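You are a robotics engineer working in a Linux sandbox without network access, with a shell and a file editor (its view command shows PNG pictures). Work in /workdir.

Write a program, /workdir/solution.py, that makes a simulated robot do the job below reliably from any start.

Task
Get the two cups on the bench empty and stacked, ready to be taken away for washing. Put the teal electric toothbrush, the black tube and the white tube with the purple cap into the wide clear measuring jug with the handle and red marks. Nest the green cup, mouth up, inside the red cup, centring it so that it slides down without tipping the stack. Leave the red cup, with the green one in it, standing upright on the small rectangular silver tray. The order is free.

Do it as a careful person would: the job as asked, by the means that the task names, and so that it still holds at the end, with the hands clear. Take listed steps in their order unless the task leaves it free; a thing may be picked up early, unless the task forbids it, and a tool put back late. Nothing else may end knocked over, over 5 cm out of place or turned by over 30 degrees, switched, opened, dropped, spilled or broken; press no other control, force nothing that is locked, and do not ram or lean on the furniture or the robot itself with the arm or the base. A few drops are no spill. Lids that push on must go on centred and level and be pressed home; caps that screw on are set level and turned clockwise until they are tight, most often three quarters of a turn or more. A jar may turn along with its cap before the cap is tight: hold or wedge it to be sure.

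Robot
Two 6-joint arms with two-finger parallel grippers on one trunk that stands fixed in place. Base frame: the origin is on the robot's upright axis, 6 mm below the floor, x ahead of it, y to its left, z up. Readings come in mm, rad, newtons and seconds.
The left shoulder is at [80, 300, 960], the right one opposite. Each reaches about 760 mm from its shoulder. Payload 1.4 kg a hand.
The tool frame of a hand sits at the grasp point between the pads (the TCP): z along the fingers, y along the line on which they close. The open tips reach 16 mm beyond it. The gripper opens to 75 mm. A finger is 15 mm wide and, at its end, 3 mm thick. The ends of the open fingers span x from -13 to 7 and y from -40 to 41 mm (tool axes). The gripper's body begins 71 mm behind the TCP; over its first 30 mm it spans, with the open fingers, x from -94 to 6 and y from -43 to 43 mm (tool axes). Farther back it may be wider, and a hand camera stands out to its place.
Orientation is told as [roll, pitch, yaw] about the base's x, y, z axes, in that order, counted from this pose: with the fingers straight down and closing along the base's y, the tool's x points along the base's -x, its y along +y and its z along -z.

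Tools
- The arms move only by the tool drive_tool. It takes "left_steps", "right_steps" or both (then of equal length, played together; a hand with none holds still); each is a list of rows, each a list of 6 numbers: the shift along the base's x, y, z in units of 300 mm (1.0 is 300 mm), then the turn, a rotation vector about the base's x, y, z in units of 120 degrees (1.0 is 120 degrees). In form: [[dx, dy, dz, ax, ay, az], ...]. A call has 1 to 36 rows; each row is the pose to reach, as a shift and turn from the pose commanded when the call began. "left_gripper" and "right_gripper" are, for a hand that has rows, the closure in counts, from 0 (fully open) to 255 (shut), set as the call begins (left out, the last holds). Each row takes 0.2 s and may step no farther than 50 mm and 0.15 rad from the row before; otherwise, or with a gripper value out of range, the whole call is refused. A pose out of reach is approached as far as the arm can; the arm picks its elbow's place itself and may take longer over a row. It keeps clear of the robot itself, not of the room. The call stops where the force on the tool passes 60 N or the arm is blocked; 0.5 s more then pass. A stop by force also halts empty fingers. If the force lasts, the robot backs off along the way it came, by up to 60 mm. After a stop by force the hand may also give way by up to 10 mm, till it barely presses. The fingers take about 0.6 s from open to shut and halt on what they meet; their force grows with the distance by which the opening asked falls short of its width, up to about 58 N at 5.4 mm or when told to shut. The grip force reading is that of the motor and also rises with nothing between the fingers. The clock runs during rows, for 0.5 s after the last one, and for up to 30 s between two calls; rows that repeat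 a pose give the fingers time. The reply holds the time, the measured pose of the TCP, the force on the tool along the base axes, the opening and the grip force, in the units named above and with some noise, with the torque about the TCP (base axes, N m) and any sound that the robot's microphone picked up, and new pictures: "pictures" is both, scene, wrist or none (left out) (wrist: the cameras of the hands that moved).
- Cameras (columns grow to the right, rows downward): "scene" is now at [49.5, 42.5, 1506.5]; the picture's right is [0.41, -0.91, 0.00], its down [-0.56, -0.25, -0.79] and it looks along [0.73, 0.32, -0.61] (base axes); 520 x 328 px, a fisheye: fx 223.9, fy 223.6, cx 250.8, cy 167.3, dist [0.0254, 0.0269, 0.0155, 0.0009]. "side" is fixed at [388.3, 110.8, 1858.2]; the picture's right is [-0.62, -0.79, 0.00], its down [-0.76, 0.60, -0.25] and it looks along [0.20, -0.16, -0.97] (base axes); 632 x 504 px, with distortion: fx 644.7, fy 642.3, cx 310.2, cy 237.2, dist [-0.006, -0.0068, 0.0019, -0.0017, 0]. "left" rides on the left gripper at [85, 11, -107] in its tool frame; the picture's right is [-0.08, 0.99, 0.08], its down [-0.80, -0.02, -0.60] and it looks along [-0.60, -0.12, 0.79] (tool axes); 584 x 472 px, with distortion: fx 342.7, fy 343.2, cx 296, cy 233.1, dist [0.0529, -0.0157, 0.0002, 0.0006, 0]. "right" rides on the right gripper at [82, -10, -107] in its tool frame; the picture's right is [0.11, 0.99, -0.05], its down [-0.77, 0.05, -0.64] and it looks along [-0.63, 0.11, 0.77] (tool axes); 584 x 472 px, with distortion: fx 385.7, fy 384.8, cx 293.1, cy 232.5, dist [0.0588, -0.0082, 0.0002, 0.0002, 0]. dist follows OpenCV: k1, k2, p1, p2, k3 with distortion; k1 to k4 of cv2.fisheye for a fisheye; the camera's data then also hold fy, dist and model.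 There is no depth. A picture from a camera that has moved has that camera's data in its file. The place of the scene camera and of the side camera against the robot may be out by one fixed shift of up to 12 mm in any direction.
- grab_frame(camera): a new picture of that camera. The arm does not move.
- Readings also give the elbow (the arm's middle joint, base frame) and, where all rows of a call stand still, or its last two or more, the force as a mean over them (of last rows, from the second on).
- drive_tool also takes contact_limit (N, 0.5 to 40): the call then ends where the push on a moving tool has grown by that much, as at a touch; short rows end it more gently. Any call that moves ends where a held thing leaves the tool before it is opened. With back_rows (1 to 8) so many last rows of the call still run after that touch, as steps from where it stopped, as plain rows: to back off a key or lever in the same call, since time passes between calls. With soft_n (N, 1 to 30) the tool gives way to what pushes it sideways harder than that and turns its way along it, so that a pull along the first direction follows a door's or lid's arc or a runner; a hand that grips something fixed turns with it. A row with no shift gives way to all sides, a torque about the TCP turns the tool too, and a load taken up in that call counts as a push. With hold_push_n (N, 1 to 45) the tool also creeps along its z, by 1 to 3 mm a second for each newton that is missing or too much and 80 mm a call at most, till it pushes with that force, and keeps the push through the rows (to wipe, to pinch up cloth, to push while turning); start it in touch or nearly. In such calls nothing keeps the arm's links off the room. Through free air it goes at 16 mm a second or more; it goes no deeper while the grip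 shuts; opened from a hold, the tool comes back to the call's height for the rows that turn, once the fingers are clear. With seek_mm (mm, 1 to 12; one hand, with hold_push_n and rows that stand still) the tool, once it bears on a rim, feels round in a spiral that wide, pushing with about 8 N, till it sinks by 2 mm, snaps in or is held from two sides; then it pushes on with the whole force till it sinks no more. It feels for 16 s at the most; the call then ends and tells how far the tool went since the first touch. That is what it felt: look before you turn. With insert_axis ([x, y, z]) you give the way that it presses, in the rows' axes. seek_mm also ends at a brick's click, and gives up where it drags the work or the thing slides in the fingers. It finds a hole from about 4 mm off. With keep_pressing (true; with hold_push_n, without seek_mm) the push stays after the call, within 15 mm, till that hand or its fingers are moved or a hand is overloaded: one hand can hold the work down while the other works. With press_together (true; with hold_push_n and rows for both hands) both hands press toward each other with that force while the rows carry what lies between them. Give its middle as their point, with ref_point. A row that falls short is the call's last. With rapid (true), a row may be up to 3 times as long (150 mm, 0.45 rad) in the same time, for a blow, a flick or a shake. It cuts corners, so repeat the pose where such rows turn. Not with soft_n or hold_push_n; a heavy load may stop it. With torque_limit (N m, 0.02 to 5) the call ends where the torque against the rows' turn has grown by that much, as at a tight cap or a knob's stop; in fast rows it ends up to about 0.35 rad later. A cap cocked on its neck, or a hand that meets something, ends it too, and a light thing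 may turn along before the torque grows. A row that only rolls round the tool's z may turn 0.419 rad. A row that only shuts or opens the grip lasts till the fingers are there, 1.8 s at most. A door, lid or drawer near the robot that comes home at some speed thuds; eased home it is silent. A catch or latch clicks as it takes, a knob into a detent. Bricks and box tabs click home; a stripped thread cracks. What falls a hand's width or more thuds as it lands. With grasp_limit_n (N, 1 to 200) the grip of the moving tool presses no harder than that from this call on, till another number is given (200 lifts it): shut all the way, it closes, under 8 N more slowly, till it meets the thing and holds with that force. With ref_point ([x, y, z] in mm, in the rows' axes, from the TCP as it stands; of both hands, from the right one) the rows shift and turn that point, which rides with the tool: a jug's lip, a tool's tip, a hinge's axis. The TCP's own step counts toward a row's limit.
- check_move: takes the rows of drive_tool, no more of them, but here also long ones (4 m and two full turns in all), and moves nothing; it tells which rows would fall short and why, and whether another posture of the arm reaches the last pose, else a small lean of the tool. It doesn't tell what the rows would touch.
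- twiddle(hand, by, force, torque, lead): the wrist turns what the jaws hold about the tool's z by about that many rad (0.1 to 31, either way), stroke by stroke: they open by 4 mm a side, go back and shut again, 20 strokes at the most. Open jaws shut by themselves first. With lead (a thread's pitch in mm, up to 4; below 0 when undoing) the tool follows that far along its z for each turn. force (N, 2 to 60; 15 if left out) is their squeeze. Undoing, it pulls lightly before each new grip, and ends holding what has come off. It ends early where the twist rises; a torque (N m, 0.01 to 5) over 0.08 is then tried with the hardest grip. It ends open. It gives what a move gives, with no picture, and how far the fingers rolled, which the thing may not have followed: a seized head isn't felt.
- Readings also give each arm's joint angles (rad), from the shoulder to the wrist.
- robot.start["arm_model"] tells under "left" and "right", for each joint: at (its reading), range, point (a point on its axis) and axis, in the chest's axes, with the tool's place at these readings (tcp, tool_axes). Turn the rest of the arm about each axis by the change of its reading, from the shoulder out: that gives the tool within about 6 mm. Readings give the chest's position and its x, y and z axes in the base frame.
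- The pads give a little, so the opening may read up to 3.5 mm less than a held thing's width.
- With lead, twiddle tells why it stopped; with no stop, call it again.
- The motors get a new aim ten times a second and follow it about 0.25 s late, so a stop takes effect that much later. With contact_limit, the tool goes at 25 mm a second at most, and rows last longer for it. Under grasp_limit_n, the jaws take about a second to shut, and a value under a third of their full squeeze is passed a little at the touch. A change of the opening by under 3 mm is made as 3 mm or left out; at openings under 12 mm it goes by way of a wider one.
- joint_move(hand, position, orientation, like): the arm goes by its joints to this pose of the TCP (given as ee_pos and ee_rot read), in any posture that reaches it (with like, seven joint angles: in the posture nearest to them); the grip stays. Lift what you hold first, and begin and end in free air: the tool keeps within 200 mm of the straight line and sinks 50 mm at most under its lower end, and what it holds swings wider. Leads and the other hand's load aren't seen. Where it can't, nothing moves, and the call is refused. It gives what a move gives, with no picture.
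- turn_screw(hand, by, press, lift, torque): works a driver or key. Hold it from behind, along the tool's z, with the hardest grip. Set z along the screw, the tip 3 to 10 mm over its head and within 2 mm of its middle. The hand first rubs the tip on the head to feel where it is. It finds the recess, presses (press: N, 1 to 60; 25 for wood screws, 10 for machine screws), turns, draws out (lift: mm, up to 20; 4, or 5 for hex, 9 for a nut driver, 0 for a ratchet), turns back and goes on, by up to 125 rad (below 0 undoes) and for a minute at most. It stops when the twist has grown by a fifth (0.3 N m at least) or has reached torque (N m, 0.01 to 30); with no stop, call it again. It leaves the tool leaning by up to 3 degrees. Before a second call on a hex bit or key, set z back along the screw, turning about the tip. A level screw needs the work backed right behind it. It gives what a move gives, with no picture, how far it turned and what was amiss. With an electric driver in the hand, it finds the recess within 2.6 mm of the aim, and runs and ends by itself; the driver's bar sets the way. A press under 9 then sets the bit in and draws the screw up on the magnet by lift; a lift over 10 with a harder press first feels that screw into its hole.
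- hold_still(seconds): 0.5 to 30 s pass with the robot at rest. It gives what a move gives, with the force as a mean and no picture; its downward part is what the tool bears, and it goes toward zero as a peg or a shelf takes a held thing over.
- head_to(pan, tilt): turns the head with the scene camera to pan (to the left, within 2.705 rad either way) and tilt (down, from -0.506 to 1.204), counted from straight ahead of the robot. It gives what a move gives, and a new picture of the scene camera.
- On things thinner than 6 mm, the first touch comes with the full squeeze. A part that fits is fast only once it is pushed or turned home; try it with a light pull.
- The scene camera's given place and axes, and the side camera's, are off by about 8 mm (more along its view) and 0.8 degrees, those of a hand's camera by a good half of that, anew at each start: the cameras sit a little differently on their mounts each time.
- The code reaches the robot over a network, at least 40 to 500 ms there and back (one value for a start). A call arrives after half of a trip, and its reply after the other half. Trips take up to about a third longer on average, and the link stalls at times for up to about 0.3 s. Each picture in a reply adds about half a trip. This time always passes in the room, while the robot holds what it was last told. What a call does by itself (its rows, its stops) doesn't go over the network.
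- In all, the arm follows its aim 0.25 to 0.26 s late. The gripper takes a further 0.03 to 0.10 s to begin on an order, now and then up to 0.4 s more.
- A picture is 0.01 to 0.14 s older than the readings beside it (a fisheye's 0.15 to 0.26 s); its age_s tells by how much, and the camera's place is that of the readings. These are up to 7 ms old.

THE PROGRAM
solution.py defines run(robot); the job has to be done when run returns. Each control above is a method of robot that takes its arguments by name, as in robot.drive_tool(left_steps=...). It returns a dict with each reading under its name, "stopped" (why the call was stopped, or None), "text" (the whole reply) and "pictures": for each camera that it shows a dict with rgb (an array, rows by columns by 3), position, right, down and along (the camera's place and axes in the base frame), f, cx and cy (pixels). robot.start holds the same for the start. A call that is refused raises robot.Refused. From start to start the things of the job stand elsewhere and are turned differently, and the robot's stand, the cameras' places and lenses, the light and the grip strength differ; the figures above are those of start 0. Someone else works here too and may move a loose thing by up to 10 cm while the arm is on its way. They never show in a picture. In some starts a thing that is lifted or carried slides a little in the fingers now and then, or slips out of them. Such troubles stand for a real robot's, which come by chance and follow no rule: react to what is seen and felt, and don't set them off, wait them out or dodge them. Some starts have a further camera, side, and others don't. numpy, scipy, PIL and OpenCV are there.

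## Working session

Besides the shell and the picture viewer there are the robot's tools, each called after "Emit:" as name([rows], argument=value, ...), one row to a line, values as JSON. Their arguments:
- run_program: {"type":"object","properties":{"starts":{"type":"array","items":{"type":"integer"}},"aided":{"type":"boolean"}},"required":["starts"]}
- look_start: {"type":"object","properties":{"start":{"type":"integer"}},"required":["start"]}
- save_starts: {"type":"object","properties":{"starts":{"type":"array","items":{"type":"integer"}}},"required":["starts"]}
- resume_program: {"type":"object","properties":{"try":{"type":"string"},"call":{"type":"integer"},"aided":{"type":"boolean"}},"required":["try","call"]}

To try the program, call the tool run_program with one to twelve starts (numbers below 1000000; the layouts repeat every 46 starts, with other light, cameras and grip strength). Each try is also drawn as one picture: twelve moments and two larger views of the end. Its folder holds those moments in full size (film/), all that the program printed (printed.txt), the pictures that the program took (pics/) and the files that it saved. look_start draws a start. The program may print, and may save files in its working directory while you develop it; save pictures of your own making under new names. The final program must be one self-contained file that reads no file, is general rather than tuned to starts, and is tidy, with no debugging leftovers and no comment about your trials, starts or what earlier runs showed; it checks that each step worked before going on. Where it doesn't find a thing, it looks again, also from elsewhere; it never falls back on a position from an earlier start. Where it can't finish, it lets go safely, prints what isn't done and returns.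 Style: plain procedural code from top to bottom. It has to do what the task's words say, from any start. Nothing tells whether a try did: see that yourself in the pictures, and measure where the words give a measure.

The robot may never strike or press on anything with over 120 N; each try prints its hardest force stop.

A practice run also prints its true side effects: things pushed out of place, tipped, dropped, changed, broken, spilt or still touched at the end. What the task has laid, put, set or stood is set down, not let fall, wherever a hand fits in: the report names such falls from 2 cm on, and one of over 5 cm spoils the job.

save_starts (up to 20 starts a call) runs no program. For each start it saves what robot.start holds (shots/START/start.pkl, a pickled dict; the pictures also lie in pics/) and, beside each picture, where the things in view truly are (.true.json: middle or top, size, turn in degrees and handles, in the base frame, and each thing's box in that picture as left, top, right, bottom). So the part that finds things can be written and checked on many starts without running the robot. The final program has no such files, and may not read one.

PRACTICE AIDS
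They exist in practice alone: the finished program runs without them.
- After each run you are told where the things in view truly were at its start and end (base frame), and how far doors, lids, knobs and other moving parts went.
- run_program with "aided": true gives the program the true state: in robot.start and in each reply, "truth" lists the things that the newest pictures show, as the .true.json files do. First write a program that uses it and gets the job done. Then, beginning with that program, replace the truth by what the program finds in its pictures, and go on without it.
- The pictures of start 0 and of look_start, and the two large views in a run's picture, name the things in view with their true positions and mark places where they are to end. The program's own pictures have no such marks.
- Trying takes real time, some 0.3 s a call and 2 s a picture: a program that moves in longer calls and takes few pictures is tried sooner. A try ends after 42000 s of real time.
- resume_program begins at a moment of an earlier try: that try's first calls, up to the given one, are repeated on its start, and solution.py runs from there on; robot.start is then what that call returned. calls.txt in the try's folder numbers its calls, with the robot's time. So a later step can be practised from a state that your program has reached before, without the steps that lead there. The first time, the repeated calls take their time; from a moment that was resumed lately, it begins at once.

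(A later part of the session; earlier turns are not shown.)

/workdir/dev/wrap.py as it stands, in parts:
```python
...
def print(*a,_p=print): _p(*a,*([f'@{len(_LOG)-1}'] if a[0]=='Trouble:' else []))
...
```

Emit:
run_program(starts=[93,100,101,107,109,112,122,123,94,95], aided=true)

```text
start 93: the program ran to its end; ended at 1685 s after 533 calls; force stops 0; side effects: hair gel tube broken; picture: runs/047_start93/film.png
truly, at the start (base frame, mm): electric toothbrush middle [533.0, 84.0, 920.0], turned 77.0 degrees; measuring jug middle [537.0, -179.0, 884.0], turned -174.0 degrees; face wash tube middle [661.0, 96.0, 912.0], turned 68.0 degrees; hair gel tube middle [567.0, 5.0, 874.0], turned -127.0 degrees; rinse mug middle [533.0, 84.0, 854.0], turned 77.0 degrees; red cup middle [661.0, 96.0, 859.0], turned 68.0 degrees; jewellery tray middle [545.0, 248.0, 820.0], turned -46.0 degrees; toothbrush button middle [550.0, 80.0, 912.0], slid to -0.0 (shut 0.0, open 3.0); toothbrush head middle [540.0, 82.0, 1017.0], turned to 0.0 degrees (shut 0.0, open 360.0); silver locket middle [629.0, 496.0, 818.0], turned 88.0 degrees; polish drawer middle [641.0, 413.0, 690.0], slid to 0.0 (shut 0.0, open 240.0); wide middle drawer middle [618.0, -89.0, 708.0], slid to 0.0 (shut 0.0, open 240.0); lipstick cap middle [764.0, -215.0, 863.0], turned -92.0 degrees; lipstick middle [764.0, -215.0, 845.0], turned -92.0 degrees; red nail tips middle [785.0, -291.0, 825.0], turned -92.0 degrees; roller drawer middle [598.0, -591.0, 690.0], slid to 0.0 (shut 0.0, open 240.0)
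truly, at the end (base frame, mm): electric toothbrush middle [570.0, -178.0, 919.0], turned 24.0 degrees; measuring jug middle [574.0, -197.0, 884.0], turned 179.0 degrees; face wash tube middle [577.0, -218.0, 911.0], turned 143.0 degrees; hair gel tube middle [602.0, -183.0, 878.0], turned -78.0 degrees; rinse mug middle [546.0, 249.0, 863.0], turned 99.0 degrees; red cup middle [546.0, 249.0, 863.0], turned 99.0 degrees; jewellery tray middle [546.0, 248.0, 820.0], turned -46.0 degrees; toothbrush head middle [573.0, -185.0, 1016.0], turned to 0.0 degrees (shut 0.0, open 360.0); toothbrush button middle [578.0, -194.0, 911.0], slid to -0.0 (shut 0.0, open 3.0); gold bangle middle [626.0, 417.0, 817.0], turned 88.0 degrees
truly, parts that move: toothbrush button slides from 0 (shut) to 3 (open) mm: -0 at the start, -0 to -0 on the way, -0 at the end; toothbrush head turns from 0 (shut) to 360 (open) degrees: 0 at the start, 0 to 0 on the way, 0 at the end; polish drawer slides from 0 (shut) to 240 (open) mm: 0 at the start, 0 to 0 on the way, 0 at the end; wide middle drawer slides from 0 (shut) to 240 (open) mm: 0 at the start, 0 to 0 on the way, 0 at the end; roller drawer slides from 0 (shut) to 240 (open) mm: 0 at the start, 0 to 0 on the way, 0 at the end; hair dryer switch turns from 0 (shut) to 50 (open) degrees: -0 at the start, -0 to -0 on the way, -0 at the end; wax heat dial turns from 0 (shut) to 140 (open) degrees: 0 at the start, 0 to 0 on the way, 0 at the end
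Trouble: the fingers missed the white tube @82
Trouble: the fingers missed the white tube @116
Trouble: not seen where expected: white tube @229
Trouble: not seen where expected: white tube @345
Trouble: not seen where expected: white tube @363
Done.

start 100: the program ran to its end; ended at 1153 s after 412 calls; force stops 0; side effects: none; picture: runs/047_start100/film.png
truly, at the start (base frame, mm): electric toothbrush middle [540.0, -6.0, 934.0], turned 86.0 degrees; measuring jug middle [581.0, -240.0, 898.0], turned -171.0 degrees; face wash tube middle [658.0, -10.0, 925.0], turned 76.0 degrees; hair gel tube middle [559.0, -80.0, 888.0], turned -173.0 degrees; rinse mug middle [540.0, -6.0, 868.0], turned 86.0 degrees; red cup middle [658.0, -10.0, 873.0], turned 76.0 degrees; jewellery tray middle [601.0, 213.0, 833.0], turned -132.0 degrees; gold bangle middle [661.0, 370.0, 830.0], turned 84.0 degrees; silver locket middle [669.0, 450.0, 831.0], turned 84.0 degrees; polish drawer middle [676.0, 366.0, 704.0], slid to 0.0 (shut 0.0, open 240.0); toothbrush head middle [548.0, -6.0, 1030.0], turned to 0.0 degrees (shut 0.0, open 360.0); wide middle drawer middle [625.0, -134.0, 722.0], slid to 0.0 (shut 0.0, open 240.0); lipstick cap middle [736.0, -274.0, 877.0], turned -39.0 degrees; lipstick middle [736.0, -274.0, 859.0], turned -39.0 degrees; brush drawer middle [676.0, 366.0, 554.0], slid to 0.0 (shut 0.0, open 240.0)
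truly, at the end (base frame, mm): electric toothbrush middle [561.0, -286.0, 933.0], turned 12.0 degrees; measuring jug middle [553.0, -311.0, 898.0], turned -168.0 degrees; face wash tube middle [546.0, -323.0, 924.0], turned -34.0 degrees; hair gel tube middle [588.0, -315.0, 892.0], turned 84.0 degrees; rinse mug middle [605.0, 212.0, 877.0], turned 117.0 degrees; red cup middle [604.0, 211.0, 877.0], turned 116.0 degrees; jewellery tray middle [602.0, 212.0, 833.0], turned -132.0 degrees; toothbrush head middle [562.0, -293.0, 1029.0], turned to 0.0 degrees (shut 0.0, open 360.0); gold bangle middle [661.0, 370.0, 830.0], turned 84.0 degrees; silver locket middle [669.0, 450.0, 831.0], turned 84.0 degrees; lipstick cap middle [736.0, -274.0, 877.0], turned -39.0 degrees; lipstick middle [736.0, -274.0, 859.0], turned -39.0 degrees
truly, parts that move: polish drawer slides from 0 (shut) to 240 (open) mm: 0 at the start, 0 to 0 on the way, 0 at the end; toothbrush head turns from 0 (shut) to 360 (open) degrees: 0 at the start, 0 to 0 on the way, 0 at the end; wide middle drawer slides from 0 (shut) to 240 (open) mm: 0 at the start, 0 to 0 on the way, 0 at the end; brush drawer slides from 0 (shut) to 240 (open) mm: 0 at the start, 0 to 0 on the way, 0 at the end; toothbrush button slides from 0 (shut) to 3 (open) mm: -0 at the start, -0 to -0 on the way, -0 at the end; hair dryer switch turns from 0 (shut) to 50 (open) degrees: -0 at the start, -0 to -0 on the way, -0 at the end; wax heat dial turns from 0 (shut) to 140 (open) degrees: 0 at the start, 0 to 0 on the way, 0 at the end; cleaner start button slides from 0 (shut) to 3 (open) mm: -0 at the start, -0 to -0 on the way, -0 at the end
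Trouble: not seen where expected: jug @57
Done.

start 101: the program ran to its end; ended at 1126 s after 426 calls; force stops 0; side effects: none; picture: runs/047_start101/film.png
truly, at the start (base frame, mm): electric toothbrush middle [524.0, 35.0, 928.0], turned 112.0 degrees; measuring jug middle [645.0, -143.0, 892.0], turned -85.0 degrees; face wash tube middle [642.0, 33.0, 919.0], turned 76.0 degrees; hair gel tube middle [556.0, -180.0, 882.0], turned 9.0 degrees; rinse mug middle [524.0, 35.0, 862.0], turned 112.0 degrees; red cup middle [642.0, 33.0, 867.0], turned 76.0 degrees; jewellery tray middle [634.0, 199.0, 827.0], turned 149.0 degrees; gold bangle middle [564.0, 411.0, 824.0], turned 96.0 degrees; silver locket middle [555.0, 490.0, 825.0], turned 96.0 degrees; polish drawer middle [579.0, 410.0, 697.0], slid to 0.0 (shut 0.0, open 240.0); toothbrush button middle [541.0, 42.0, 919.0], slid to -0.0 (shut 0.0, open 3.0); toothbrush head middle [531.0, 38.0, 1024.0], turned to 0.0 degrees (shut 0.0, open 360.0); wide middle drawer middle [629.0, -90.0, 716.0], slid to 0.0 (shut 0.0, open 240.0); water beaker middle [763.0, 373.0, 884.0], turned 96.0 degrees; lipstick cap middle [748.0, -172.0, 870.0], turned -106.0 degrees; brush drawer middle [579.0, 410.0, 547.0], slid to 0.0 (shut 0.0, open 240.0)
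truly, at the end (base frame, mm): electric toothbrush middle [624.0, -113.0, 927.0], turned 112.0 degrees; measuring jug middle [645.0, -143.0, 892.0], turned -85.0 degrees; face wash tube middle [628.0, -149.0, 918.0], turned 143.0 degrees; hair gel tube middle [659.0, -124.0, 886.0], turned 111.0 degrees; rinse mug middle [645.0, 193.0, 871.0], turned 179.0 degrees; red cup middle [645.0, 192.0, 871.0], turned 105.0 degrees; jewellery tray middle [643.0, 197.0, 827.0], turned 149.0 degrees; toothbrush head middle [631.0, -110.0, 1023.0], turned to 0.0 degrees (shut 0.0, open 360.0); gold bangle middle [564.0, 411.0, 824.0], turned 96.0 degrees; toothbrush button middle [641.0, -106.0, 918.0], slid to -0.0 (shut 0.0, open 3.0); silver locket middle [555.0, 490.0, 825.0], turned 96.0 degrees
truly, parts that move: polish drawer slides from 0 (shut) to 240 (open) mm: 0 at the start, 0 to 0 on the way, 0 at the end; toothbrush button slides from 0 (shut) to 3 (open) mm: -0 at the start, -0 to -0 on the way, -0 at the end; toothbrush head turns from 0 (shut) to 360 (open) degrees: 0 at the start, 0 to 0 on the way, 0 at the end; wide middle drawer slides from 0 (shut) to 240 (open) mm: 0 at the start, 0 to 0 on the way, 0 at the end; brush drawer slides from 0 (shut) to 240 (open) mm: 0 at the start, 0 to 0 on the way, 0 at the end; roller drawer slides from 0 (shut) to 240 (open) mm: 0 at the start, 0 to 0 on the way, 0 at the end; hair dryer switch turns from 0 (shut) to 50 (open) degrees: -0 at the start, -0 to -0 on the way, -0 at the end; wax heat dial turns from 0 (shut) to 140 (open) degrees: 0 at the start, 0 to 0 on the way, 0 at the end
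Trouble: the green cup slipped out of the fingers @330
Done.

start 107: the program ran to its end; ended at 1470 s after 499 calls; force stops 0; side effects: none; picture: runs/047_start107/film.png
truly, at the start (base frame, mm): electric toothbrush middle [544.0, -25.0, 936.0], turned 91.0 degrees; measuring jug middle [665.0, -267.0, 900.0], turned -82.0 degrees; face wash tube middle [655.0, -5.0, 928.0], turned 92.0 degrees; hair gel tube middle [596.0, -145.0, 890.0], turned 2.0 degrees; rinse mug middle [544.0, -25.0, 871.0], turned 91.0 degrees; red cup middle [655.0, -5.0, 876.0], turned 92.0 degrees; jewellery tray middle [625.0, 298.0, 836.0], turned -106.0 degrees; gold bangle middle [626.0, 439.0, 833.0], turned 88.0 degrees; hair roller middle [565.0, -457.0, 700.0], turned -87.0 degrees; polish drawer middle [604.0, 437.0, 706.0], slid to 36.9 (shut 0.0, open 240.0); silver locket middle [628.0, 519.0, 834.0], turned 88.0 degrees; hair roller middle [566.0, -504.0, 702.0], turned -87.0 degrees; toothbrush head middle [551.0, -25.0, 1033.0], turned to 0.0 degrees (shut 0.0, open 360.0); hair roller middle [557.0, -553.0, 700.0], turned -92.0 degrees; wide middle drawer middle [626.0, -67.0, 724.0], slid to 0.0 (shut 0.0, open 240.0); roller drawer middle [570.0, -568.0, 706.0], slid to 42.0 (shut 0.0, open 240.0)
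truly, at the end (base frame, mm): electric toothbrush middle [643.0, -231.0, 935.0], turned 24.0 degrees; measuring jug middle [665.0, -267.0, 900.0], turned -82.0 degrees; face wash tube middle [665.0, -279.0, 927.0], turned 137.0 degrees; hair gel tube middle [691.0, -244.0, 894.0], turned -68.0 degrees; rinse mug middle [634.0, 304.0, 880.0], turned 131.0 degrees; red cup middle [634.0, 304.0, 880.0], turned 131.0 degrees; jewellery tray middle [635.0, 297.0, 836.0], turned -108.0 degrees; toothbrush head middle [646.0, -238.0, 1032.0], turned to -129.8 degrees (shut 0.0, open 360.0); toothbrush button middle [650.0, -247.0, 927.0], slid to -0.0 (shut 0.0, open 3.0); gold bangle middle [626.0, 439.0, 833.0], turned 88.0 degrees; silver locket middle [628.0, 519.0, 834.0], turned 88.0 degrees
truly, parts that move: polish drawer slides from 0 (shut) to 240 (open) mm: 36.9 at the start, 36.9 to 36.9 on the way, 36.9 at the end; toothbrush head turns from 0 (shut) to 360 (open) degrees: 0 at the start, -136.9 to 0 on the way, -129.8 at the end; wide middle drawer slides from 0 (shut) to 240 (open) mm: 0 at the start, 0 to 0 on the way, 0 at the end; roller drawer slides from 0 (shut) to 240 (open) mm: 42 at the start, 42 to 42 on the way, 42 at the end; toothbrush button slides from 0 (shut) to 3 (open) mm: -0 at the start, -0 to -0 on the way, -0 at the end; wax heat dial turns from 0 (shut) to 140 (open) degrees: 0 at the start, 0 to 0 on the way, 0 at the end; roller heater switch turns from 0 (shut) to 50 (open) degrees: -0 at the start, -0 to -0 on the way, -0 at the end; cleaner start button slides from 0 (shut) to 3 (open) mm: -0 at the start, -0 to -0 on the way, -0 at the end
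Trouble: the white tube slipped out of the fingers @154
Trouble: the black tube doesn't go in @262
Trouble: the black tube doesn't go in @288
Trouble: the red cup doesn't go in @379
Done.

start 109: the program ran to its end; ended at 1342 s after 484 calls; force stops 0; side effects: hair gel tube broken; picture: runs/047_start109/film.png
truly, at the start (base frame, mm): electric toothbrush middle [564.0, 82.0, 928.0], turned 101.0 degrees; measuring jug middle [663.0, -208.0, 892.0], turned 96.0 degrees; face wash tube middle [694.0, 54.0, 919.0], turned 83.0 degrees; hair gel tube middle [543.0, -146.0, 882.0], turned -166.0 degrees; rinse mug middle [564.0, 82.0, 862.0], turned 101.0 degrees; red cup middle [694.0, 54.0, 867.0], turned 83.0 degrees; jewellery tray middle [749.0, 227.0, 827.0], turned 104.0 degrees; gold bangle middle [627.0, 373.0, 824.0], turned 92.0 degrees; toothbrush button middle [582.0, 85.0, 919.0], slid to -0.0 (shut 0.0, open 3.0); toothbrush head middle [572.0, 83.0, 1024.0], turned to 0.0 degrees (shut 0.0, open 360.0); polish drawer middle [642.0, 371.0, 698.0], slid to 0.0 (shut 0.0, open 240.0); wide middle drawer middle [624.0, -132.0, 716.0], slid to 30.3 (shut 0.0, open 240.0); lipstick cap middle [808.0, -247.0, 871.0], turned -88.0 degrees; lipstick middle [808.0, -247.0, 853.0], turned -88.0 degrees; brush drawer middle [642.0, 371.0, 548.0], slid to 0.0 (shut 0.0, open 240.0); water beaker middle [822.0, 354.0, 884.0], turned 92.0 degrees
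truly, at the end (base frame, mm): electric toothbrush middle [588.0, -297.0, 927.0], turned 92.0 degrees; measuring jug middle [597.0, -262.0, 892.0], turned 96.0 degrees; face wash tube middle [581.0, -261.0, 918.0], turned 57.0 degrees; hair gel tube middle [619.0, -273.0, 886.0], turned -90.0 degrees; rinse mug middle [750.0, 235.0, 871.0], turned 175.0 degrees; red cup middle [749.0, 235.0, 871.0], turned 101.0 degrees; jewellery tray middle [750.0, 227.0, 827.0], turned 104.0 degrees; toothbrush head middle [595.0, -297.0, 1023.0], turned to -0.0 degrees (shut 0.0, open 360.0); toothbrush button middle [606.0, -297.0, 918.0], slid to -0.0 (shut 0.0, open 3.0); gold bangle middle [627.0, 373.0, 824.0], turned 92.0 degrees; silver locket middle [625.0, 453.0, 825.0], turned 92.0 degrees
truly, parts that move: toothbrush button slides from 0 (shut) to 3 (open) mm: -0 at the start, -0 to -0 on the way, -0 at the end; toothbrush head turns from 0 (shut) to 360 (open) degrees: 0 at the start, 0 to 0 on the way, -0 at the end; polish drawer slides from 0 (shut) to 240 (open) mm: 0 at the start, 0 to 0 on the way, 0 at the end; wide middle drawer slides from 0 (shut) to 240 (open) mm: 30.3 at the start, 30.3 to 30.3 on the way, 30.3 at the end; brush drawer slides from 0 (shut) to 240 (open) mm: 0 at the start, 0 to 0 on the way, 0 at the end; hair dryer switch turns from 0 (shut) to 50 (open) degrees: -0 at the start, -0 to -0 on the way, -0 at the end; cleaner start button slides from 0 (shut) to 3 (open) mm: -0 at the start, -0 to -0 on the way, -0 at the end; ultrasonic cleaner lid turns from 0 (shut) to 100 (open) degrees: -0 at the start, -0 to -0 on the way, -0 at the end
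Trouble: not seen where expected: jug @80
Trouble: the red cup slipped out of the fingers @342
Done.

start 112: the program ran to its end; ended at 1294 s after 494 calls; force stops 0; side effects: none; picture: runs/047_start112/film.png
truly, at the start (base frame, mm): electric toothbrush middle [563.0, 41.0, 928.0], turned 80.0 degrees; measuring jug middle [648.0, -246.0, 892.0], turned 72.0 degrees; face wash tube middle [698.0, 30.0, 919.0], turned 107.0 degrees; hair gel tube middle [688.0, -64.0, 882.0], turned -177.0 degrees; rinse mug middle [563.0, 41.0, 862.0], turned 80.0 degrees; red cup middle [698.0, 30.0, 867.0], turned 107.0 degrees; jewellery tray middle [647.0, 308.0, 827.0], turned 176.0 degrees; nail polish cap middle [479.0, 334.0, 716.0], turned -86.0 degrees; nail polish cap middle [474.0, 375.0, 716.0], turned -75.0 degrees; nail polish cap middle [470.0, 417.0, 716.0], turned -75.0 degrees; nail polish cap middle [474.0, 456.0, 716.0], turned -87.0 degrees; nail polish middle [523.0, 329.0, 683.0], turned -83.0 degrees; nail polish middle [520.0, 368.0, 683.0], turned -79.0 degrees; polish drawer middle [538.0, 427.0, 698.0], slid to 47.7 (shut 0.0, open 240.0); nail polish middle [521.0, 415.0, 683.0], turned -92.0 degrees; silver locket middle [568.0, 510.0, 825.0], turned 92.0 degrees
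truly, at the end (base frame, mm): electric toothbrush middle [642.0, -284.0, 927.0], turned 46.0 degrees; measuring jug middle [648.0, -246.0, 892.0], turned 72.0 degrees; face wash tube middle [627.0, -250.0, 918.0], turned 40.0 degrees; hair gel tube middle [672.0, -256.0, 886.0], turned 102.0 degrees; rinse mug middle [654.0, 310.0, 871.0], turned 106.0 degrees; red cup middle [654.0, 310.0, 871.0], turned 145.0 degrees; jewellery tray middle [647.0, 309.0, 827.0], turned 176.0 degrees; toothbrush head middle [647.0, -289.0, 1023.0], turned to 0.0 degrees (shut 0.0, open 360.0); toothbrush button middle [655.0, -296.0, 918.0], slid to -0.0 (shut 0.0, open 3.0); gold bangle middle [570.0, 431.0, 824.0], turned 92.0 degrees; nail polish cap middle [474.0, 375.0, 716.0], turned -75.0 degrees; silver locket middle [568.0, 510.0, 825.0], turned 92.0 degrees; nail polish cap middle [474.0, 456.0, 716.0], turned -87.0 degrees; polish drawer middle [538.0, 427.0, 698.0], slid to 47.7 (shut 0.0, open 240.0); lipstick cap middle [734.0, -186.0, 871.0], turned -59.0 degrees
truly, parts that move: polish drawer slides from 0 (shut) to 240 (open) mm: 47.7 at the start, 47.7 to 47.7 on the way, 47.7 at the end; wide middle drawer slides from 0 (shut) to 240 (open) mm: 0 at the start, 0 to 0 on the way, 0 at the end; toothbrush head turns from 0 (shut) to 360 (open) degrees: 0 at the start, 0 to 0 on the way, 0 at the end; toothbrush button slides from 0 (shut) to 3 (open) mm: -0 at the start, -0 to -0 on the way, -0 at the end; hair dryer switch turns from 0 (shut) to 50 (open) degrees: -0 at the start, -0 to -0 on the way, -0 at the end; roller drawer slides from 0 (shut) to 240 (open) mm: -0 at the start, -0 to -0 on the way, -0 at the end; wax heat dial turns from 0 (shut) to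 140 (open) degrees: 0 at the start, 0 to 0 on the way, 0 at the end; roller heater switch turns from 0 (shut) to 50 (open) degrees: -0 at the start, -0 to -0 on the way, -0 at the end
Trouble: not seen where expected: jug @63
Trouble: the white tube slipped out of the fingers @104
Trouble: the left arm: out of reach @423
Done.

start 122: the program ran to its end; ended at 1519 s after 593 calls; force stops 0; side effects: none; picture: runs/047_start122/film.png
truly, at the start (base frame, mm): electric toothbrush middle [537.0, -13.0, 925.0], turned 78.0 degrees; measuring jug middle [633.0, -220.0, 889.0], turned 103.0 degrees; face wash tube middle [665.0, -57.0, 916.0], turned 100.0 degrees; hair gel tube middle [489.0, -137.0, 879.0], turned 171.0 degrees; rinse mug middle [537.0, -13.0, 859.0], turned 78.0 degrees; red cup middle [665.0, -57.0, 864.0], turned 100.0 degrees; jewellery tray middle [714.0, 120.0, 824.0], turned 71.0 degrees; gold bangle middle [641.0, 314.0, 821.0], turned 85.0 degrees; silver locket middle [648.0, 394.0, 822.0], turned 85.0 degrees; wide middle drawer middle [609.0, -190.0, 713.0], slid to 0.0 (shut 0.0, open 240.0); polish drawer middle [656.0, 310.0, 695.0], slid to 0.0 (shut 0.0, open 240.0); toothbrush head middle [544.0, -14.0, 1021.0], turned to 0.0 degrees (shut 0.0, open 360.0); lipstick cap middle [749.0, -323.0, 868.0], turned -95.0 degrees; lipstick middle [749.0, -323.0, 850.0], turned -95.0 degrees; red nail tips middle [767.0, -400.0, 830.0], turned -95.0 degrees; plum nail tips middle [754.0, -540.0, 830.0], turned -95.0 degrees
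truly, at the end (base frame, mm): electric toothbrush middle [630.0, -255.0, 924.0], turned 85.0 degrees; measuring jug middle [633.0, -220.0, 889.0], turned 103.0 degrees; face wash tube middle [615.0, -221.0, 915.0], turned 53.0 degrees; hair gel tube middle [654.0, -230.0, 883.0], turned 100.0 degrees; rinse mug middle [716.0, 103.0, 868.0], turned 109.0 degrees; red cup middle [716.0, 103.0, 868.0], turned 111.0 degrees; jewellery tray middle [719.0, 119.0, 824.0], turned 65.0 degrees; toothbrush head middle [637.0, -256.0, 1020.0], turned to 0.0 degrees (shut 0.0, open 360.0); gold bangle middle [641.0, 314.0, 821.0], turned 85.0 degrees; silver locket middle [648.0, 394.0, 822.0], turned 85.0 degrees; lipstick cap middle [749.0, -323.0, 868.0], turned -95.0 degrees
truly, parts that move: wide middle drawer slides from 0 (shut) to 240 (open) mm: 0 at the start, 0 to 0 on the way, 0 at the end; polish drawer slides from 0 (shut) to 240 (open) mm: 0 at the start, 0 to 0 on the way, 0 at the end; toothbrush head turns from 0 (shut) to 360 (open) degrees: 0 at the start, 0 to 0 on the way, 0 at the end; toothbrush button slides from 0 (shut) to 3 (open) mm: -0 at the start, -0 to -0 on the way, -0 at the end; hair dryer switch turns from 0 (shut) to 50 (open) degrees: -0 at the start, -0 to -0 on the way, -0 at the end; wax heat dial turns from 0 (shut) to 140 (open) degrees: 0 at the start, 0 to 0 on the way, 0 at the end; cleaner start button slides from 0 (shut) to 3 (open) mm: -0 at the start, -0 to -0 on the way, -0 at the end; roller heater switch turns from 0 (shut) to 50 (open) degrees: -0 at the start, -0 to -0 on the way, -0 at the end
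Trouble: not seen where expected: red cup @252
Trouble: the red cup doesn't go in @316
Trouble: not seen where expected: red cup @493
Done.

start 123: the program ran to its end; ended at 862 s after 334 calls; force stops 0; side effects: none; picture: runs/047_start123/film.png
truly, at the start (base frame, mm): electric toothbrush middle [550.0, -38.0, 927.0], turned 102.0 degrees; measuring jug middle [653.0, -226.0, 891.0], turned -91.0 degrees; face wash tube middle [686.0, -80.0, 918.0], turned 102.0 degrees; hair gel tube middle [532.0, -192.0, 881.0], turned -11.0 degrees; rinse mug middle [550.0, -38.0, 861.0], turned 102.0 degrees; red cup middle [686.0, -80.0, 866.0], turned 102.0 degrees; jewellery tray middle [575.0, 180.0, 826.0], turned -120.0 degrees; gold bangle middle [610.0, 370.0, 823.0], turned 89.0 degrees; silver locket middle [612.0, 450.0, 824.0], turned 89.0 degrees; polish drawer middle [585.0, 368.0, 697.0], slid to 40.8 (shut 0.0, open 240.0); wide middle drawer middle [617.0, -135.0, 715.0], slid to 0.0 (shut 0.0, open 240.0); nail polish middle [572.0, 482.0, 682.0], turned -90.0 degrees; toothbrush head middle [557.0, -36.0, 1023.0], turned to 0.0 degrees (shut 0.0, open 360.0); lipstick cap middle [743.0, -283.0, 870.0], turned -44.0 degrees; lipstick middle [743.0, -283.0, 852.0], turned -44.0 degrees; wax tin middle [778.0, -213.0, 851.0], turned -107.0 degrees
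truly, at the end (base frame, mm): electric toothbrush middle [631.0, -191.0, 926.0], turned 54.0 degrees; measuring jug middle [653.0, -226.0, 891.0], turned -91.0 degrees; face wash tube middle [642.0, -236.0, 917.0], turned 128.0 degrees; hair gel tube middle [666.0, -201.0, 885.0], turned -80.0 degrees; rinse mug middle [577.0, 159.0, 870.0], turned 123.0 degrees; red cup middle [576.0, 159.0, 870.0], turned 125.0 degrees; jewellery tray middle [584.0, 179.0, 826.0], turned -120.0 degrees; toothbrush head middle [637.0, -195.0, 1022.0], turned to -0.0 degrees (shut 0.0, open 360.0); toothbrush button middle [646.0, -201.0, 917.0], slid to -0.0 (shut 0.0, open 3.0); gold bangle middle [610.0, 370.0, 823.0], turned 89.0 degrees; silver locket middle [612.0, 450.0, 824.0], turned 89.0 degrees; lipstick cap middle [743.0, -283.0, 870.0], turned -44.0 degrees
truly, parts that move: polish drawer slides from 0 (shut) to 240 (open) mm: 40.8 at the start, 40.8 to 40.8 on the way, 40.8 at the end; wide middle drawer slides from 0 (shut) to 240 (open) mm: 0 at the start, 0 to 0 on the way, 0 at the end; toothbrush head turns from 0 (shut) to 360 (open) degrees: 0 at the start, 0 to 0 on the way, -0 at the end; toothbrush button slides from 0 (shut) to 3 (open) mm: -0 at the start, -0 to -0 on the way, -0 at the end; wax heat dial turns from 0 (shut) to 140 (open) degrees: 0 at the start, 0 to 0 on the way, 0 at the end; hair dryer switch turns from 0 (shut) to 50 (open) degrees: -0 at the start, -0 to -0 on the way, -0 at the end; roller heater switch turns from 0 (shut) to 50 (open) degrees: -0 at the start, -0 to -0 on the way, -0 at the end; cleaner start button slides from 0 (shut) to 3 (open) mm: -0 at the start, -0 to -0 on the way, -0 at the end
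Done.

start 94: the program ran to its end; ended at 975 s after 363 calls; force stops 0; side effects: none; picture: runs/047_start94/film.png
truly, at the start (base frame, mm): electric toothbrush middle [502.0, 14.0, 933.0], turned 98.0 degrees; measuring jug middle [581.0, -283.0, 897.0], turned -161.0 degrees; face wash tube middle [645.0, 17.0, 924.0], turned 77.0 degrees; hair gel tube middle [569.0, -102.0, 887.0], turned -32.0 degrees; rinse mug middle [502.0, 14.0, 867.0], turned 98.0 degrees; red cup middle [645.0, 17.0, 872.0], turned 77.0 degrees; jewellery tray middle [612.0, 220.0, 832.0], turned 159.0 degrees; gold bangle middle [544.0, 455.0, 829.0], turned 95.0 degrees; hair roller middle [528.0, -443.0, 697.0], turned -89.0 degrees; silver locket middle [537.0, 534.0, 830.0], turned 95.0 degrees; polish drawer middle [560.0, 453.0, 703.0], slid to 0.0 (shut 0.0, open 240.0); hair roller middle [587.0, -490.0, 697.0], turned -80.0 degrees; toothbrush head middle [509.0, 16.0, 1029.0], turned to 0.0 degrees (shut 0.0, open 360.0); water beaker middle [752.0, 314.0, 890.0], turned 95.0 degrees; hair roller middle [583.0, -539.0, 697.0], turned -85.0 degrees; wide middle drawer middle [601.0, -47.0, 721.0], slid to 0.0 (shut 0.0, open 240.0)
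truly, at the end (base frame, mm): electric toothbrush middle [621.0, -332.0, 932.0], turned 13.0 degrees; measuring jug middle [615.0, -369.0, 897.0], turned -159.0 degrees; face wash tube middle [606.0, -373.0, 923.0], turned -52.0 degrees; hair gel tube middle [644.0, -367.0, 891.0], turned -96.0 degrees; rinse mug middle [613.0, 221.0, 876.0], turned 130.0 degrees; red cup middle [612.0, 220.0, 876.0], turned 91.0 degrees; jewellery tray middle [612.0, 220.0, 832.0], turned 159.0 degrees; toothbrush head middle [622.0, -340.0, 1028.0], turned to 0.0 degrees (shut 0.0, open 360.0); toothbrush button middle [625.0, -350.0, 923.0], slid to -0.0 (shut 0.0, open 3.0); gold bangle middle [544.0, 455.0, 829.0], turned 95.0 degrees; silver locket middle [537.0, 534.0, 830.0], turned 95.0 degrees; water beaker middle [752.0, 314.0, 890.0], turned 95.0 degrees
truly, parts that move: polish drawer slides from 0 (shut) to 240 (open) mm: 0 at the start, 0 to 0 on the way, 0 at the end; toothbrush head turns from 0 (shut) to 360 (open) degrees: 0 at the start, 0 to 0 on the way, 0 at the end; wide middle drawer slides from 0 (shut) to 240 (open) mm: 0 at the start, 0 to 0 on the way, 0 at the end; roller drawer slides from 0 (shut) to 240 (open) mm: 46.4 at the start, 46.4 to 46.4 on the way, 46.4 at the end; toothbrush button slides from 0 (shut) to 3 (open) mm: -0 at the start, -0 to -0 on the way, -0 at the end; hair dryer switch turns from 0 (shut) to 50 (open) degrees: -0 at the start, -0 to -0 on the way, -0 at the end; wax heat dial turns from 0 (shut) to 140 (open) degrees: 0 at the start, 0 to 0 on the way, 0 at the end; curling wand switch turns from 0 (shut) to 50 (open) degrees: -0 at the start, -0 to -0 on the way, -0 at the end
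Trouble: not seen where expected: jug @63
Done.

start 95: the program ran to its end; ended at 1065 s after 363 calls; force stops 0; side effects: none; picture: runs/047_start95/film.png
truly, at the start (base frame, mm): electric toothbrush middle [518.0, 109.0, 928.0], turned 107.0 degrees; measuring jug middle [621.0, -77.0, 892.0], turned -89.0 degrees; face wash tube middle [631.0, 113.0, 919.0], turned 103.0 degrees; hair gel tube middle [508.0, 10.0, 882.0], turned -40.0 degrees; rinse mug middle [519.0, 109.0, 862.0], turned 107.0 degrees; red cup middle [631.0, 113.0, 867.0], turned 103.0 degrees; jewellery tray middle [627.0, 266.0, 827.0], turned 84.0 degrees; gold bangle middle [537.0, 505.0, 824.0], turned 97.0 degrees; toothbrush head middle [526.0, 112.0, 1024.0], turned to 0.0 degrees (shut 0.0, open 360.0); polish drawer middle [553.0, 504.0, 698.0], slid to 0.0 (shut 0.0, open 240.0); silver locket middle [528.0, 584.0, 825.0], turned 97.0 degrees; water beaker middle [740.0, 452.0, 885.0], turned 97.0 degrees; roller drawer middle [672.0, -494.0, 698.0], slid to 0.0 (shut 0.0, open 240.0); lipstick cap middle [758.0, -151.0, 871.0], turned -34.0 degrees; lipstick middle [758.0, -151.0, 853.0], turned -34.0 degrees; lip pencil middle [510.0, 387.0, 515.0], turned -83.0 degrees
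truly, at the end (base frame, mm): electric toothbrush middle [624.0, -83.0, 927.0], turned 92.0 degrees; measuring jug middle [621.0, -77.0, 892.0], turned -89.0 degrees; face wash tube middle [594.0, -63.0, 918.0], turned 64.0 degrees; hair gel tube middle [633.0, -52.0, 886.0], turned -57.0 degrees; rinse mug middle [630.0, 264.0, 871.0], turned 143.0 degrees; red cup middle [630.0, 264.0, 871.0], turned 139.0 degrees; jewellery tray middle [627.0, 266.0, 827.0], turned 84.0 degrees; toothbrush head middle [632.0, -83.0, 1023.0], turned to 0.0 degrees (shut 0.0, open 360.0); gold bangle middle [537.0, 505.0, 824.0], turned 97.0 degrees; silver locket middle [528.0, 584.0, 825.0], turned 97.0 degrees
truly, parts that move: toothbrush head turns from 0 (shut) to 360 (open) degrees: 0 at the start, 0 to 0 on the way, 0 at the end; polish drawer slides from 0 (shut) to 240 (open) mm: 0 at the start, 0 to 0 on the way, 0 at the end; roller drawer slides from 0 (shut) to 240 (open) mm: 0 at the start, 0 to 0 on the way, 0 at the end; wide middle drawer slides from 0 (shut) to 240 (open) mm: 0 at the start, 0 to 0 on the way, 0 at the end; toothbrush button slides from 0 (shut) to 3 (open) mm: -0 at the start, -0 to -0 on the way, -0 at the end; hair dryer switch turns from 0 (shut) to 50 (open) degrees: -0 at the start, -0 to -0 on the way, -0 at the end; curling wand switch turns from 0 (shut) to 50 (open) degrees: -0 at the start, -0 to -0 on the way, -0 at the end; wax heat dial turns from 0 (shut) to 140 (open) degrees: 0 at the start, 0 to 0 on the way, 0 at the end
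Trouble: not seen where expected: red cup @211
Done.
```

```bash
cd /workdir; for r in 93 109; do echo == $r; grep "set_fingers\|Trouble\|====\|STOP" runs/047_start$r/trace.txt | cut -c1-120| awk '/toothbrush/{exit} {print}'; done
```

```text
== 93
54 [62] plan_move ======== white tube right cost 19.0 width 28 [566.8   5.7 887.8] h46 p50 stop [520. -20.]
55 [62] set_fingers right 50 -> 50.9 F 0.1
72 [64] set_fingers right 32 -> 33.2 F 0.1
73 [64] set_fingers right 28 -> 30.2 F 0.1
74 [64] set_fingers right 25 -> 24.3 F 0.2
75 STOP stopped in row 4 (right hand): the held thing left the tool; the commanded pose is now the measured one ['left_f
76 [64] set_fingers right 22 -> 22.0 F 4.3
77 STOP stopped in row 5 (right hand): the held thing left the tool; the commanded pose is now the measured one ['left_f
78 [64] set_fingers right 19 -> 18.6 F 0.0
79 STOP stopped in row 6 (right hand): the held thing left the tool; the commanded pose is now the measured one ['left_f
80 [64] set_fingers right 15 -> 15.8 F 0.6
81 STOP stopped in row 6 (right hand): the held thing left the tool; the commanded pose is now the measured one ['left_f
82 [64] set_fingers right 12 -> 12.7 F 0.4
Trouble: the fingers missed the white tube @82
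83 [64] set_fingers right 25 -> 24.9 F 0.1
95 [94] plan_move ======== white tube right cost 18.7 width 28 [565.4   5.1 890.9] h46 p49 stop [520. -20.]
96 [94] set_fingers right 50 -> 50.9 F 0.1
110 [96] set_fingers right 32 -> 33.1 F 0.0
111 [96] set_fingers right 28 -> 30.0 F 0.0
112 [96] set_fingers right 25 -> 27.2 F 0.1
113 [96] set_fingers right 22 -> 21.1 F 0.0
114 [96] set_fingers right 19 -> 18.1 F 0.2
115 [96] set_fingers right 15 -> 15.0 F 0.0
116 [96] set_fingers right 12 -> 12.2 F 0.1
Trouble: the fingers missed the white tube @116
117 [96] set_fingers right 21 -> 21.1 F 0.0
142 [119] plan_move ======== white tube right cost 12.8 width 47 [565.7   0.2 930.3] h-5 p50 stop None
143 [119] set_fingers right 69 -> 69.0 F 0.1
159 [120] set_fingers right 51 -> 50.9 F 0.0
160 [120] set_fingers right 47 -> 48.1 F 0.0
161 [120] set_fingers right 44 -> 43.1 F 1.0
162 STOP stopped in row 3 (right hand): the held thing left the tool; the commanded pose is now the measured one ['left_
163 [120] set_fingers right 41 -> 40.9 F 3.9
164 STOP stopped in row 2 (right hand): the held thing left the tool; the commanded pose is now the measured one ['left_
165 [120] set_fingers right 38 -> 37.8 F 4.1
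166 [120] set_fingers right 34 -> 34.8 F 8.4
191 STOP stopped in row 15 (right hand): the held thing left the tool; the commanded pose is now the measured one ['left
196 [123] set_fingers right 52 -> 51.5 F 0.1
== 109
54 [47] plan_move ======== white tube right cost 16.0 width 28 [ 541.4 -144.5  895. ] h14 p60 stop [ 545. -120.]
55 [47] set_fingers right 50 -> 50.0 F 0.0
68 [48] set_fingers right 31 -> 32.0 F 0.2
69 [48] set_fingers right 28 -> 29.0 F 0.0
70 [48] set_fingers right 25 -> 26.0 F 0.0
71 STOP stopped in row 5 (right hand): the held thing left the tool; the commanded pose is now the measured one ['left_f
72 [48] set_fingers right 22 -> 21.6 F 8.3
73 [48] set_fingers right 18 -> 20.9 F 13.0
74 [48] set_fingers right 0 -> 20.9 F 12.5
Trouble: not seen where expected: jug @80
109 [52] set_fingers right 31 -> 30.9 F 0.1
115 [68] plan_move ======== white tube right cost 9.0 width 47 [ 542.3 -119.9  936. ] h-34 p45 stop None
116 [68] set_fingers right 69 -> 69.8 F 0.0
132 [69] set_fingers right 51 -> 51.8 F 0.0
133 [69] set_fingers right 47 -> 48.8 F 0.1
134 [69] set_fingers right 44 -> 44.3 F 3.9
135 STOP stopped in row 4 (right hand): the held thing left the tool; the commanded pose is now the measured one ['left_
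136 [69] set_fingers right 41 -> 41.0 F 1.1
137 STOP stopped in row 3 (right hand): the held thing left the tool; the commanded pose is now the measured one ['left_
138 [69] set_fingers right 38 -> 37.7 F 6.5
165 [72] set_fingers right 53 -> 53.7 F 0.1
```

```bash
cd /workdir && ls runs/047_start109; grep -l broken runs/*/*.txt runs/*/*.json 2>/dev/null | head; cat > solution.py <<'E'
def run(robot):
    for _ in range(6):
        r = robot.drive_tool(right_steps=[[0] * 6] * 2)
        print(r["right_finger_gap"], r["right_grip_force"], bool(r["stopped"]), end=" | ")
E
```

```text
calls.txt
film
film.png
log.pkl
pics
printed.txt
solution.py
trace.txt
```

Emit:
resume_program(try="047_start109", call=134)

```text
start 109: the program ran to its end; ended at 469 s after 6 calls; force stops 0; side effects: hair gel tube is still touched; picture: runs/048_start109/film.png
truly, at the start (base frame, mm): electric toothbrush middle [564.0, 82.0, 928.0], turned 101.0 degrees; measuring jug middle [663.0, -208.0, 892.0], turned 96.0 degrees; face wash tube middle [694.0, 54.0, 919.0], turned 83.0 degrees; hair gel tube middle [543.0, -146.0, 882.0], turned -166.0 degrees; rinse mug middle [564.0, 82.0, 862.0], turned 101.0 degrees; red cup middle [694.0, 54.0, 867.0], turned 83.0 degrees; jewellery tray middle [749.0, 227.0, 827.0], turned 104.0 degrees; gold bangle middle [627.0, 373.0, 824.0], turned 92.0 degrees; toothbrush button middle [582.0, 85.0, 919.0], slid to -0.0 (shut 0.0, open 3.0); toothbrush head middle [572.0, 83.0, 1024.0], turned to 0.0 degrees (shut 0.0, open 360.0); polish drawer middle [642.0, 371.0, 698.0], slid to 0.0 (shut 0.0, open 240.0); wide middle drawer middle [624.0, -132.0, 716.0], slid to 30.3 (shut 0.0, open 240.0); lipstick cap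 middle [808.0, -247.0, 871.0], turned -88.0 degrees; lipstick middle [808.0, -247.0, 853.0], turned -88.0 degrees; brush drawer middle [642.0, 371.0, 548.0], slid to 0.0 (shut 0.0, open 240.0); water beaker middle [822.0, 354.0, 884.0], turned 92.0 degrees
truly, at the end (base frame, mm): electric toothbrush middle [564.0, 82.0, 928.0], turned 101.0 degrees; measuring jug middle [597.0, -262.0, 892.0], turned 96.0 degrees; face wash tube middle [694.0, 54.0, 919.0], turned 83.0 degrees; hair gel tube middle [544.0, -120.0, 882.0], turned -128.0 degrees; rinse mug middle [564.0, 82.0, 862.0], turned 101.0 degrees; red cup middle [694.0, 54.0, 867.0], turned 83.0 degrees; jewellery tray middle [749.0, 227.0, 827.0], turned 104.0 degrees; toothbrush button middle [582.0, 85.0, 919.0], slid to -0.0 (shut 0.0, open 3.0); toothbrush head middle [572.0, 83.0, 1024.0], turned to 0.0 degrees (shut 0.0, open 360.0); wide middle drawer middle [624.0, -132.0, 716.0], slid to 30.3 (shut 0.0, open 240.0); lipstick cap middle [808.0, -247.0, 871.0], turned -88.0 degrees; lipstick middle [808.0, -247.0, 853.0], turned -88.0 degrees; red nail tips middle [835.0, -322.0, 833.0], turned -88.0 degrees; wax tin middle [917.0, -166.0, 852.0], turned -104.0 degrees; hair dryer middle [901.0, 60.0, 855.0], turned -88.0 degrees; hair dryer switch middle [917.0, 94.0, 867.0], turned to -0.0 degrees (shut 0.0, open 50.0)
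truly, parts that move: toothbrush button slides from 0 (shut) to 3 (open) mm: -0 at the start, -0 to -0 on the way, -0 at the end; toothbrush head turns from 0 (shut) to 360 (open) degrees: 0 at the start, 0 to 0 on the way, 0 at the end; polish drawer slides from 0 (shut) to 240 (open) mm: 0 at the start, 0 to 0 on the way, 0 at the end; wide middle drawer slides from 0 (shut) to 240 (open) mm: 30.3 at the start, 30.3 to 30.3 on the way, 30.3 at the end; brush drawer slides from 0 (shut) to 240 (open) mm: 0 at the start, 0 to 0 on the way, 0 at the end; hair dryer switch turns from 0 (shut) to 50 (open) degrees: -0 at the start, -0 to -0 on the way, -0 at the end
44.3 3.9 False | 44.3 3.5 False | 44.3 3.7 False | 44.3 3.4 False | 44.3 3.9 False | 44.3 3.5 False |
```

```bash
cd /workdir && cat > solution.py <<'E'
def run(robot):
    def go(n, **k):
        r = robot.drive_tool(right_steps=[[0] * 6] * n, **k)
        print(f"{k.get('grasp_limit_n')}: {r['right_finger_gap']}/{r['right_grip_force']}{'!' * bool(r['stopped'])}", end=" ")
        return r["right_finger_gap"], r["right_grip_force"]
    width = 47 if robot.start["right_ee_pos"][2] > 920 else 28
    for extra in ({}, {"right_gripper": 255}, {}):
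        go(8, right_gripper=round(255 * (1 - (width + 22) / 75)), grasp_limit_n=200)
        g0, f0 = go(11, right_gripper=255, grasp_limit_n=1)
        for limit in (2, 3, 4, 5, 6, 7, 8, 10, 12, 15):
            g, f = go(4, grasp_limit_n=limit, **extra)
            if (g0 - g) * f / max(f - f0, 1) > 0.11 * width or g0 - g > 0.11 * width:
                break
        go(8)
        print()
E
```

```text
(no output)
```

Emit:
resume_program(try="047_start109", call=134)

```text
start 109: the program ran to its end; ended at 538 s after 36 calls; force stops 0; side effects: hair gel tube is still touched; picture: runs/049_start109/film.png
truly, at the start (base frame, mm): electric toothbrush middle [564.0, 82.0, 928.0], turned 101.0 degrees; measuring jug middle [663.0, -208.0, 892.0], turned 96.0 degrees; face wash tube middle [694.0, 54.0, 919.0], turned 83.0 degrees; hair gel tube middle [543.0, -146.0, 882.0], turned -166.0 degrees; rinse mug middle [564.0, 82.0, 862.0], turned 101.0 degrees; red cup middle [694.0, 54.0, 867.0], turned 83.0 degrees; jewellery tray middle [749.0, 227.0, 827.0], turned 104.0 degrees; gold bangle middle [627.0, 373.0, 824.0], turned 92.0 degrees; toothbrush button middle [582.0, 85.0, 919.0], slid to -0.0 (shut 0.0, open 3.0); toothbrush head middle [572.0, 83.0, 1024.0], turned to 0.0 degrees (shut 0.0, open 360.0); polish drawer middle [642.0, 371.0, 698.0], slid to 0.0 (shut 0.0, open 240.0); wide middle drawer middle [624.0, -132.0, 716.0], slid to 30.3 (shut 0.0, open 240.0); lipstick cap middle [808.0, -247.0, 871.0], turned -88.0 degrees; lipstick middle [808.0, -247.0, 853.0], turned -88.0 degrees; brush drawer middle [642.0, 371.0, 548.0], slid to 0.0 (shut 0.0, open 240.0); water beaker middle [822.0, 354.0, 884.0],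 turned 92.0 degrees
truly, at the end (base frame, mm): electric toothbrush middle [564.0, 82.0, 928.0], turned 101.0 degrees; measuring jug middle [597.0, -262.0, 892.0], turned 96.0 degrees; face wash tube middle [694.0, 54.0, 919.0], turned 83.0 degrees; hair gel tube middle [544.0, -120.0, 882.0], turned -128.0 degrees; rinse mug middle [564.0, 82.0, 862.0], turned 101.0 degrees; red cup middle [694.0, 54.0, 867.0], turned 83.0 degrees; jewellery tray middle [749.0, 227.0, 827.0], turned 104.0 degrees; toothbrush button middle [582.0, 85.0, 919.0], slid to -0.0 (shut 0.0, open 3.0); toothbrush head middle [572.0, 83.0, 1024.0], turned to 0.0 degrees (shut 0.0, open 360.0); wide middle drawer middle [624.0, -132.0, 716.0], slid to 30.3 (shut 0.0, open 240.0); lipstick cap middle [808.0, -247.0, 871.0], turned -88.0 degrees; lipstick middle [808.0, -247.0, 853.0], turned -88.0 degrees; red nail tips middle [835.0, -322.0, 833.0], turned -88.0 degrees; wax tin middle [917.0, -166.0, 852.0], turned -104.0 degrees; hair dryer middle [901.0, 60.0, 855.0], turned -88.0 degrees; hair dryer switch middle [917.0, 94.0, 867.0], turned to -0.0 degrees (shut 0.0, open 50.0)
truly, parts that move: toothbrush button slides from 0 (shut) to 3 (open) mm: -0 at the start, -0 to -0 on the way, -0 at the end; toothbrush head turns from 0 (shut) to 360 (open) degrees: 0 at the start, 0 to 0 on the way, 0 at the end; polish drawer slides from 0 (shut) to 240 (open) mm: 0 at the start, 0 to 0 on the way, 0 at the end; wide middle drawer slides from 0 (shut) to 240 (open) mm: 30.3 at the start, 30.3 to 30.3 on the way, 30.3 at the end; brush drawer slides from 0 (shut) to 240 (open) mm: 0 at the start, 0 to 0 on the way, 0 at the end; hair dryer switch turns from 0 (shut) to 50 (open) degrees: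 -0 at the start, -0 to -0 on the way, -0 at the end
200: 69.3/0.1 1: 45.6/2.2 2: 45.6/1.6 3: 45.6/2.1 4: 42.1/7.1 5: 42.1/7.5 6: 42.1/7.1 7: 42.1/7.4 8: 42.1/7.7 10: 42.1/7.4 12: 41.7/8.6 None: 41.7/8.6 
200: 68.8/0.1 1: 44.4/2.8 2: 44.4/3.3 3: 44.4/4.0 4: 44.4/3.4 5: 44.4/2.8 6: 41.8/8.1 7: 41.8/8.6 8: 41.8/8.2 10: 41.8/8.6 12: 41.8/7.9 15: 40.8/11.5 None: 40.8/11.8 
200: 68.8/0.0 1: 47.0/1.0 2: 43.7/3.4 3: 43.7/3.9 4: 43.7/4.1 5: 43.7/3.9 6: 43.7/3.9 7: 43.5/4.4 8: 43.5/4.1 10: 42.6/6.2 None: 42.6/5.7
```

Emit:
resume_program(try="047_start93", call=71)

```text
start 93: the program ran to its end; ended at 362 s after 27 calls; force stops 0; side effects: hair gel tube broken; hair gel tube is still touched; picture: runs/050_start93/film.png
truly, at the start (base frame, mm): electric toothbrush middle [533.0, 84.0, 920.0], turned 77.0 degrees; measuring jug middle [537.0, -179.0, 884.0], turned -174.0 degrees; face wash tube middle [661.0, 96.0, 912.0], turned 68.0 degrees; hair gel tube middle [567.0, 5.0, 874.0], turned -127.0 degrees; rinse mug middle [533.0, 84.0, 854.0], turned 77.0 degrees; red cup middle [661.0, 96.0, 859.0], turned 68.0 degrees; jewellery tray middle [545.0, 248.0, 820.0], turned -46.0 degrees; toothbrush button middle [550.0, 80.0, 912.0], slid to -0.0 (shut 0.0, open 3.0); toothbrush head middle [540.0, 82.0, 1017.0], turned to 0.0 degrees (shut 0.0, open 360.0); silver locket middle [629.0, 496.0, 818.0], turned 88.0 degrees; polish drawer middle [641.0, 413.0, 690.0], slid to 0.0 (shut 0.0, open 240.0); wide middle drawer middle [618.0, -89.0, 708.0], slid to 0.0 (shut 0.0, open 240.0); lipstick cap middle [764.0, -215.0, 863.0], turned -92.0 degrees; lipstick middle [764.0, -215.0, 845.0], turned -92.0 degrees; red nail tips middle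 [785.0, -291.0, 825.0], turned -92.0 degrees; roller drawer middle [598.0, -591.0, 690.0], slid to 0.0 (shut 0.0, open 240.0)
truly, at the end (base frame, mm): electric toothbrush middle [533.0, 84.0, 920.0], turned 77.0 degrees; measuring jug middle [537.0, -179.0, 884.0], turned -174.0 degrees; face wash tube middle [661.0, 96.0, 912.0], turned 68.0 degrees; hair gel tube middle [568.0, 5.0, 874.0], turned -124.0 degrees; rinse mug middle [533.0, 84.0, 854.0], turned 77.0 degrees; red cup middle [661.0, 96.0, 859.0], turned 68.0 degrees; jewellery tray middle [545.0, 248.0, 820.0], turned -46.0 degrees; toothbrush button middle [550.0, 80.0, 912.0], slid to -0.0 (shut 0.0, open 3.0); toothbrush head middle [540.0, 82.0, 1017.0], turned to 0.0 degrees (shut 0.0, open 360.0); wide middle drawer middle [618.0, -89.0, 708.0], slid to 0.0 (shut 0.0, open 240.0); hair dryer middle [877.0, 85.0, 847.0], turned -92.0 degrees; lipstick cap middle [764.0, -215.0, 863.0], turned -92.0 degrees; lipstick middle [764.0, -215.0, 845.0], turned -92.0 degrees; wax tin middle [835.0, -177.0, 845.0], turned -35.0 degrees; hair dryer switch middle [896.0, 117.0, 859.0], turned to -0.0 degrees (shut 0.0, open 50.0); red nail tips middle [785.0, -291.0, 825.0], turned -92.0 degrees
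truly, parts that move: toothbrush button slides from 0 (shut) to 3 (open) mm: -0 at the start, -0 to -0 on the way, -0 at the end; toothbrush head turns from 0 (shut) to 360 (open) degrees: 0 at the start, 0 to 0 on the way, 0 at the end; polish drawer slides from 0 (shut) to 240 (open) mm: 0 at the start, 0 to 0 on the way, 0 at the end; wide middle drawer slides from 0 (shut) to 240 (open) mm: 0 at the start, 0 to 0 on the way, 0 at the end; roller drawer slides from 0 (shut) to 240 (open) mm: 0 at the start, 0 to 0 on the way, 0 at the end; hair dryer switch turns from 0 (shut) to 50 (open) degrees: -0 at the start, -0 to -0 on the way, -0 at the end
200: 50.9/0.2 1: 23.4/2.0 2: 23.4/1.8 3: 23.4/2.2 4: 16.1/3.8 None: 16.5/6.8 
200: 49.6/0.1 1: 17.5/2.8 2: 17.5/3.8 3: 17.5/3.5 4: 17.5/3.8 5: 17.5/3.6 6: 15.8/5.8 None: 15.8/6.0 
200: 49.8/0.0 1: 16.9/0.8 2: 16.9/1.2 3: 14.6/20.8 4: 14.6/7.2 5: 14.6/6.7 6: 14.6/7.3 7: 14.6/7.2 8: 14.6/7.1 10: 14.6/7.4 12: 14.4/9.8 15: 13.9/14.4 None: 13.9/14.3
```

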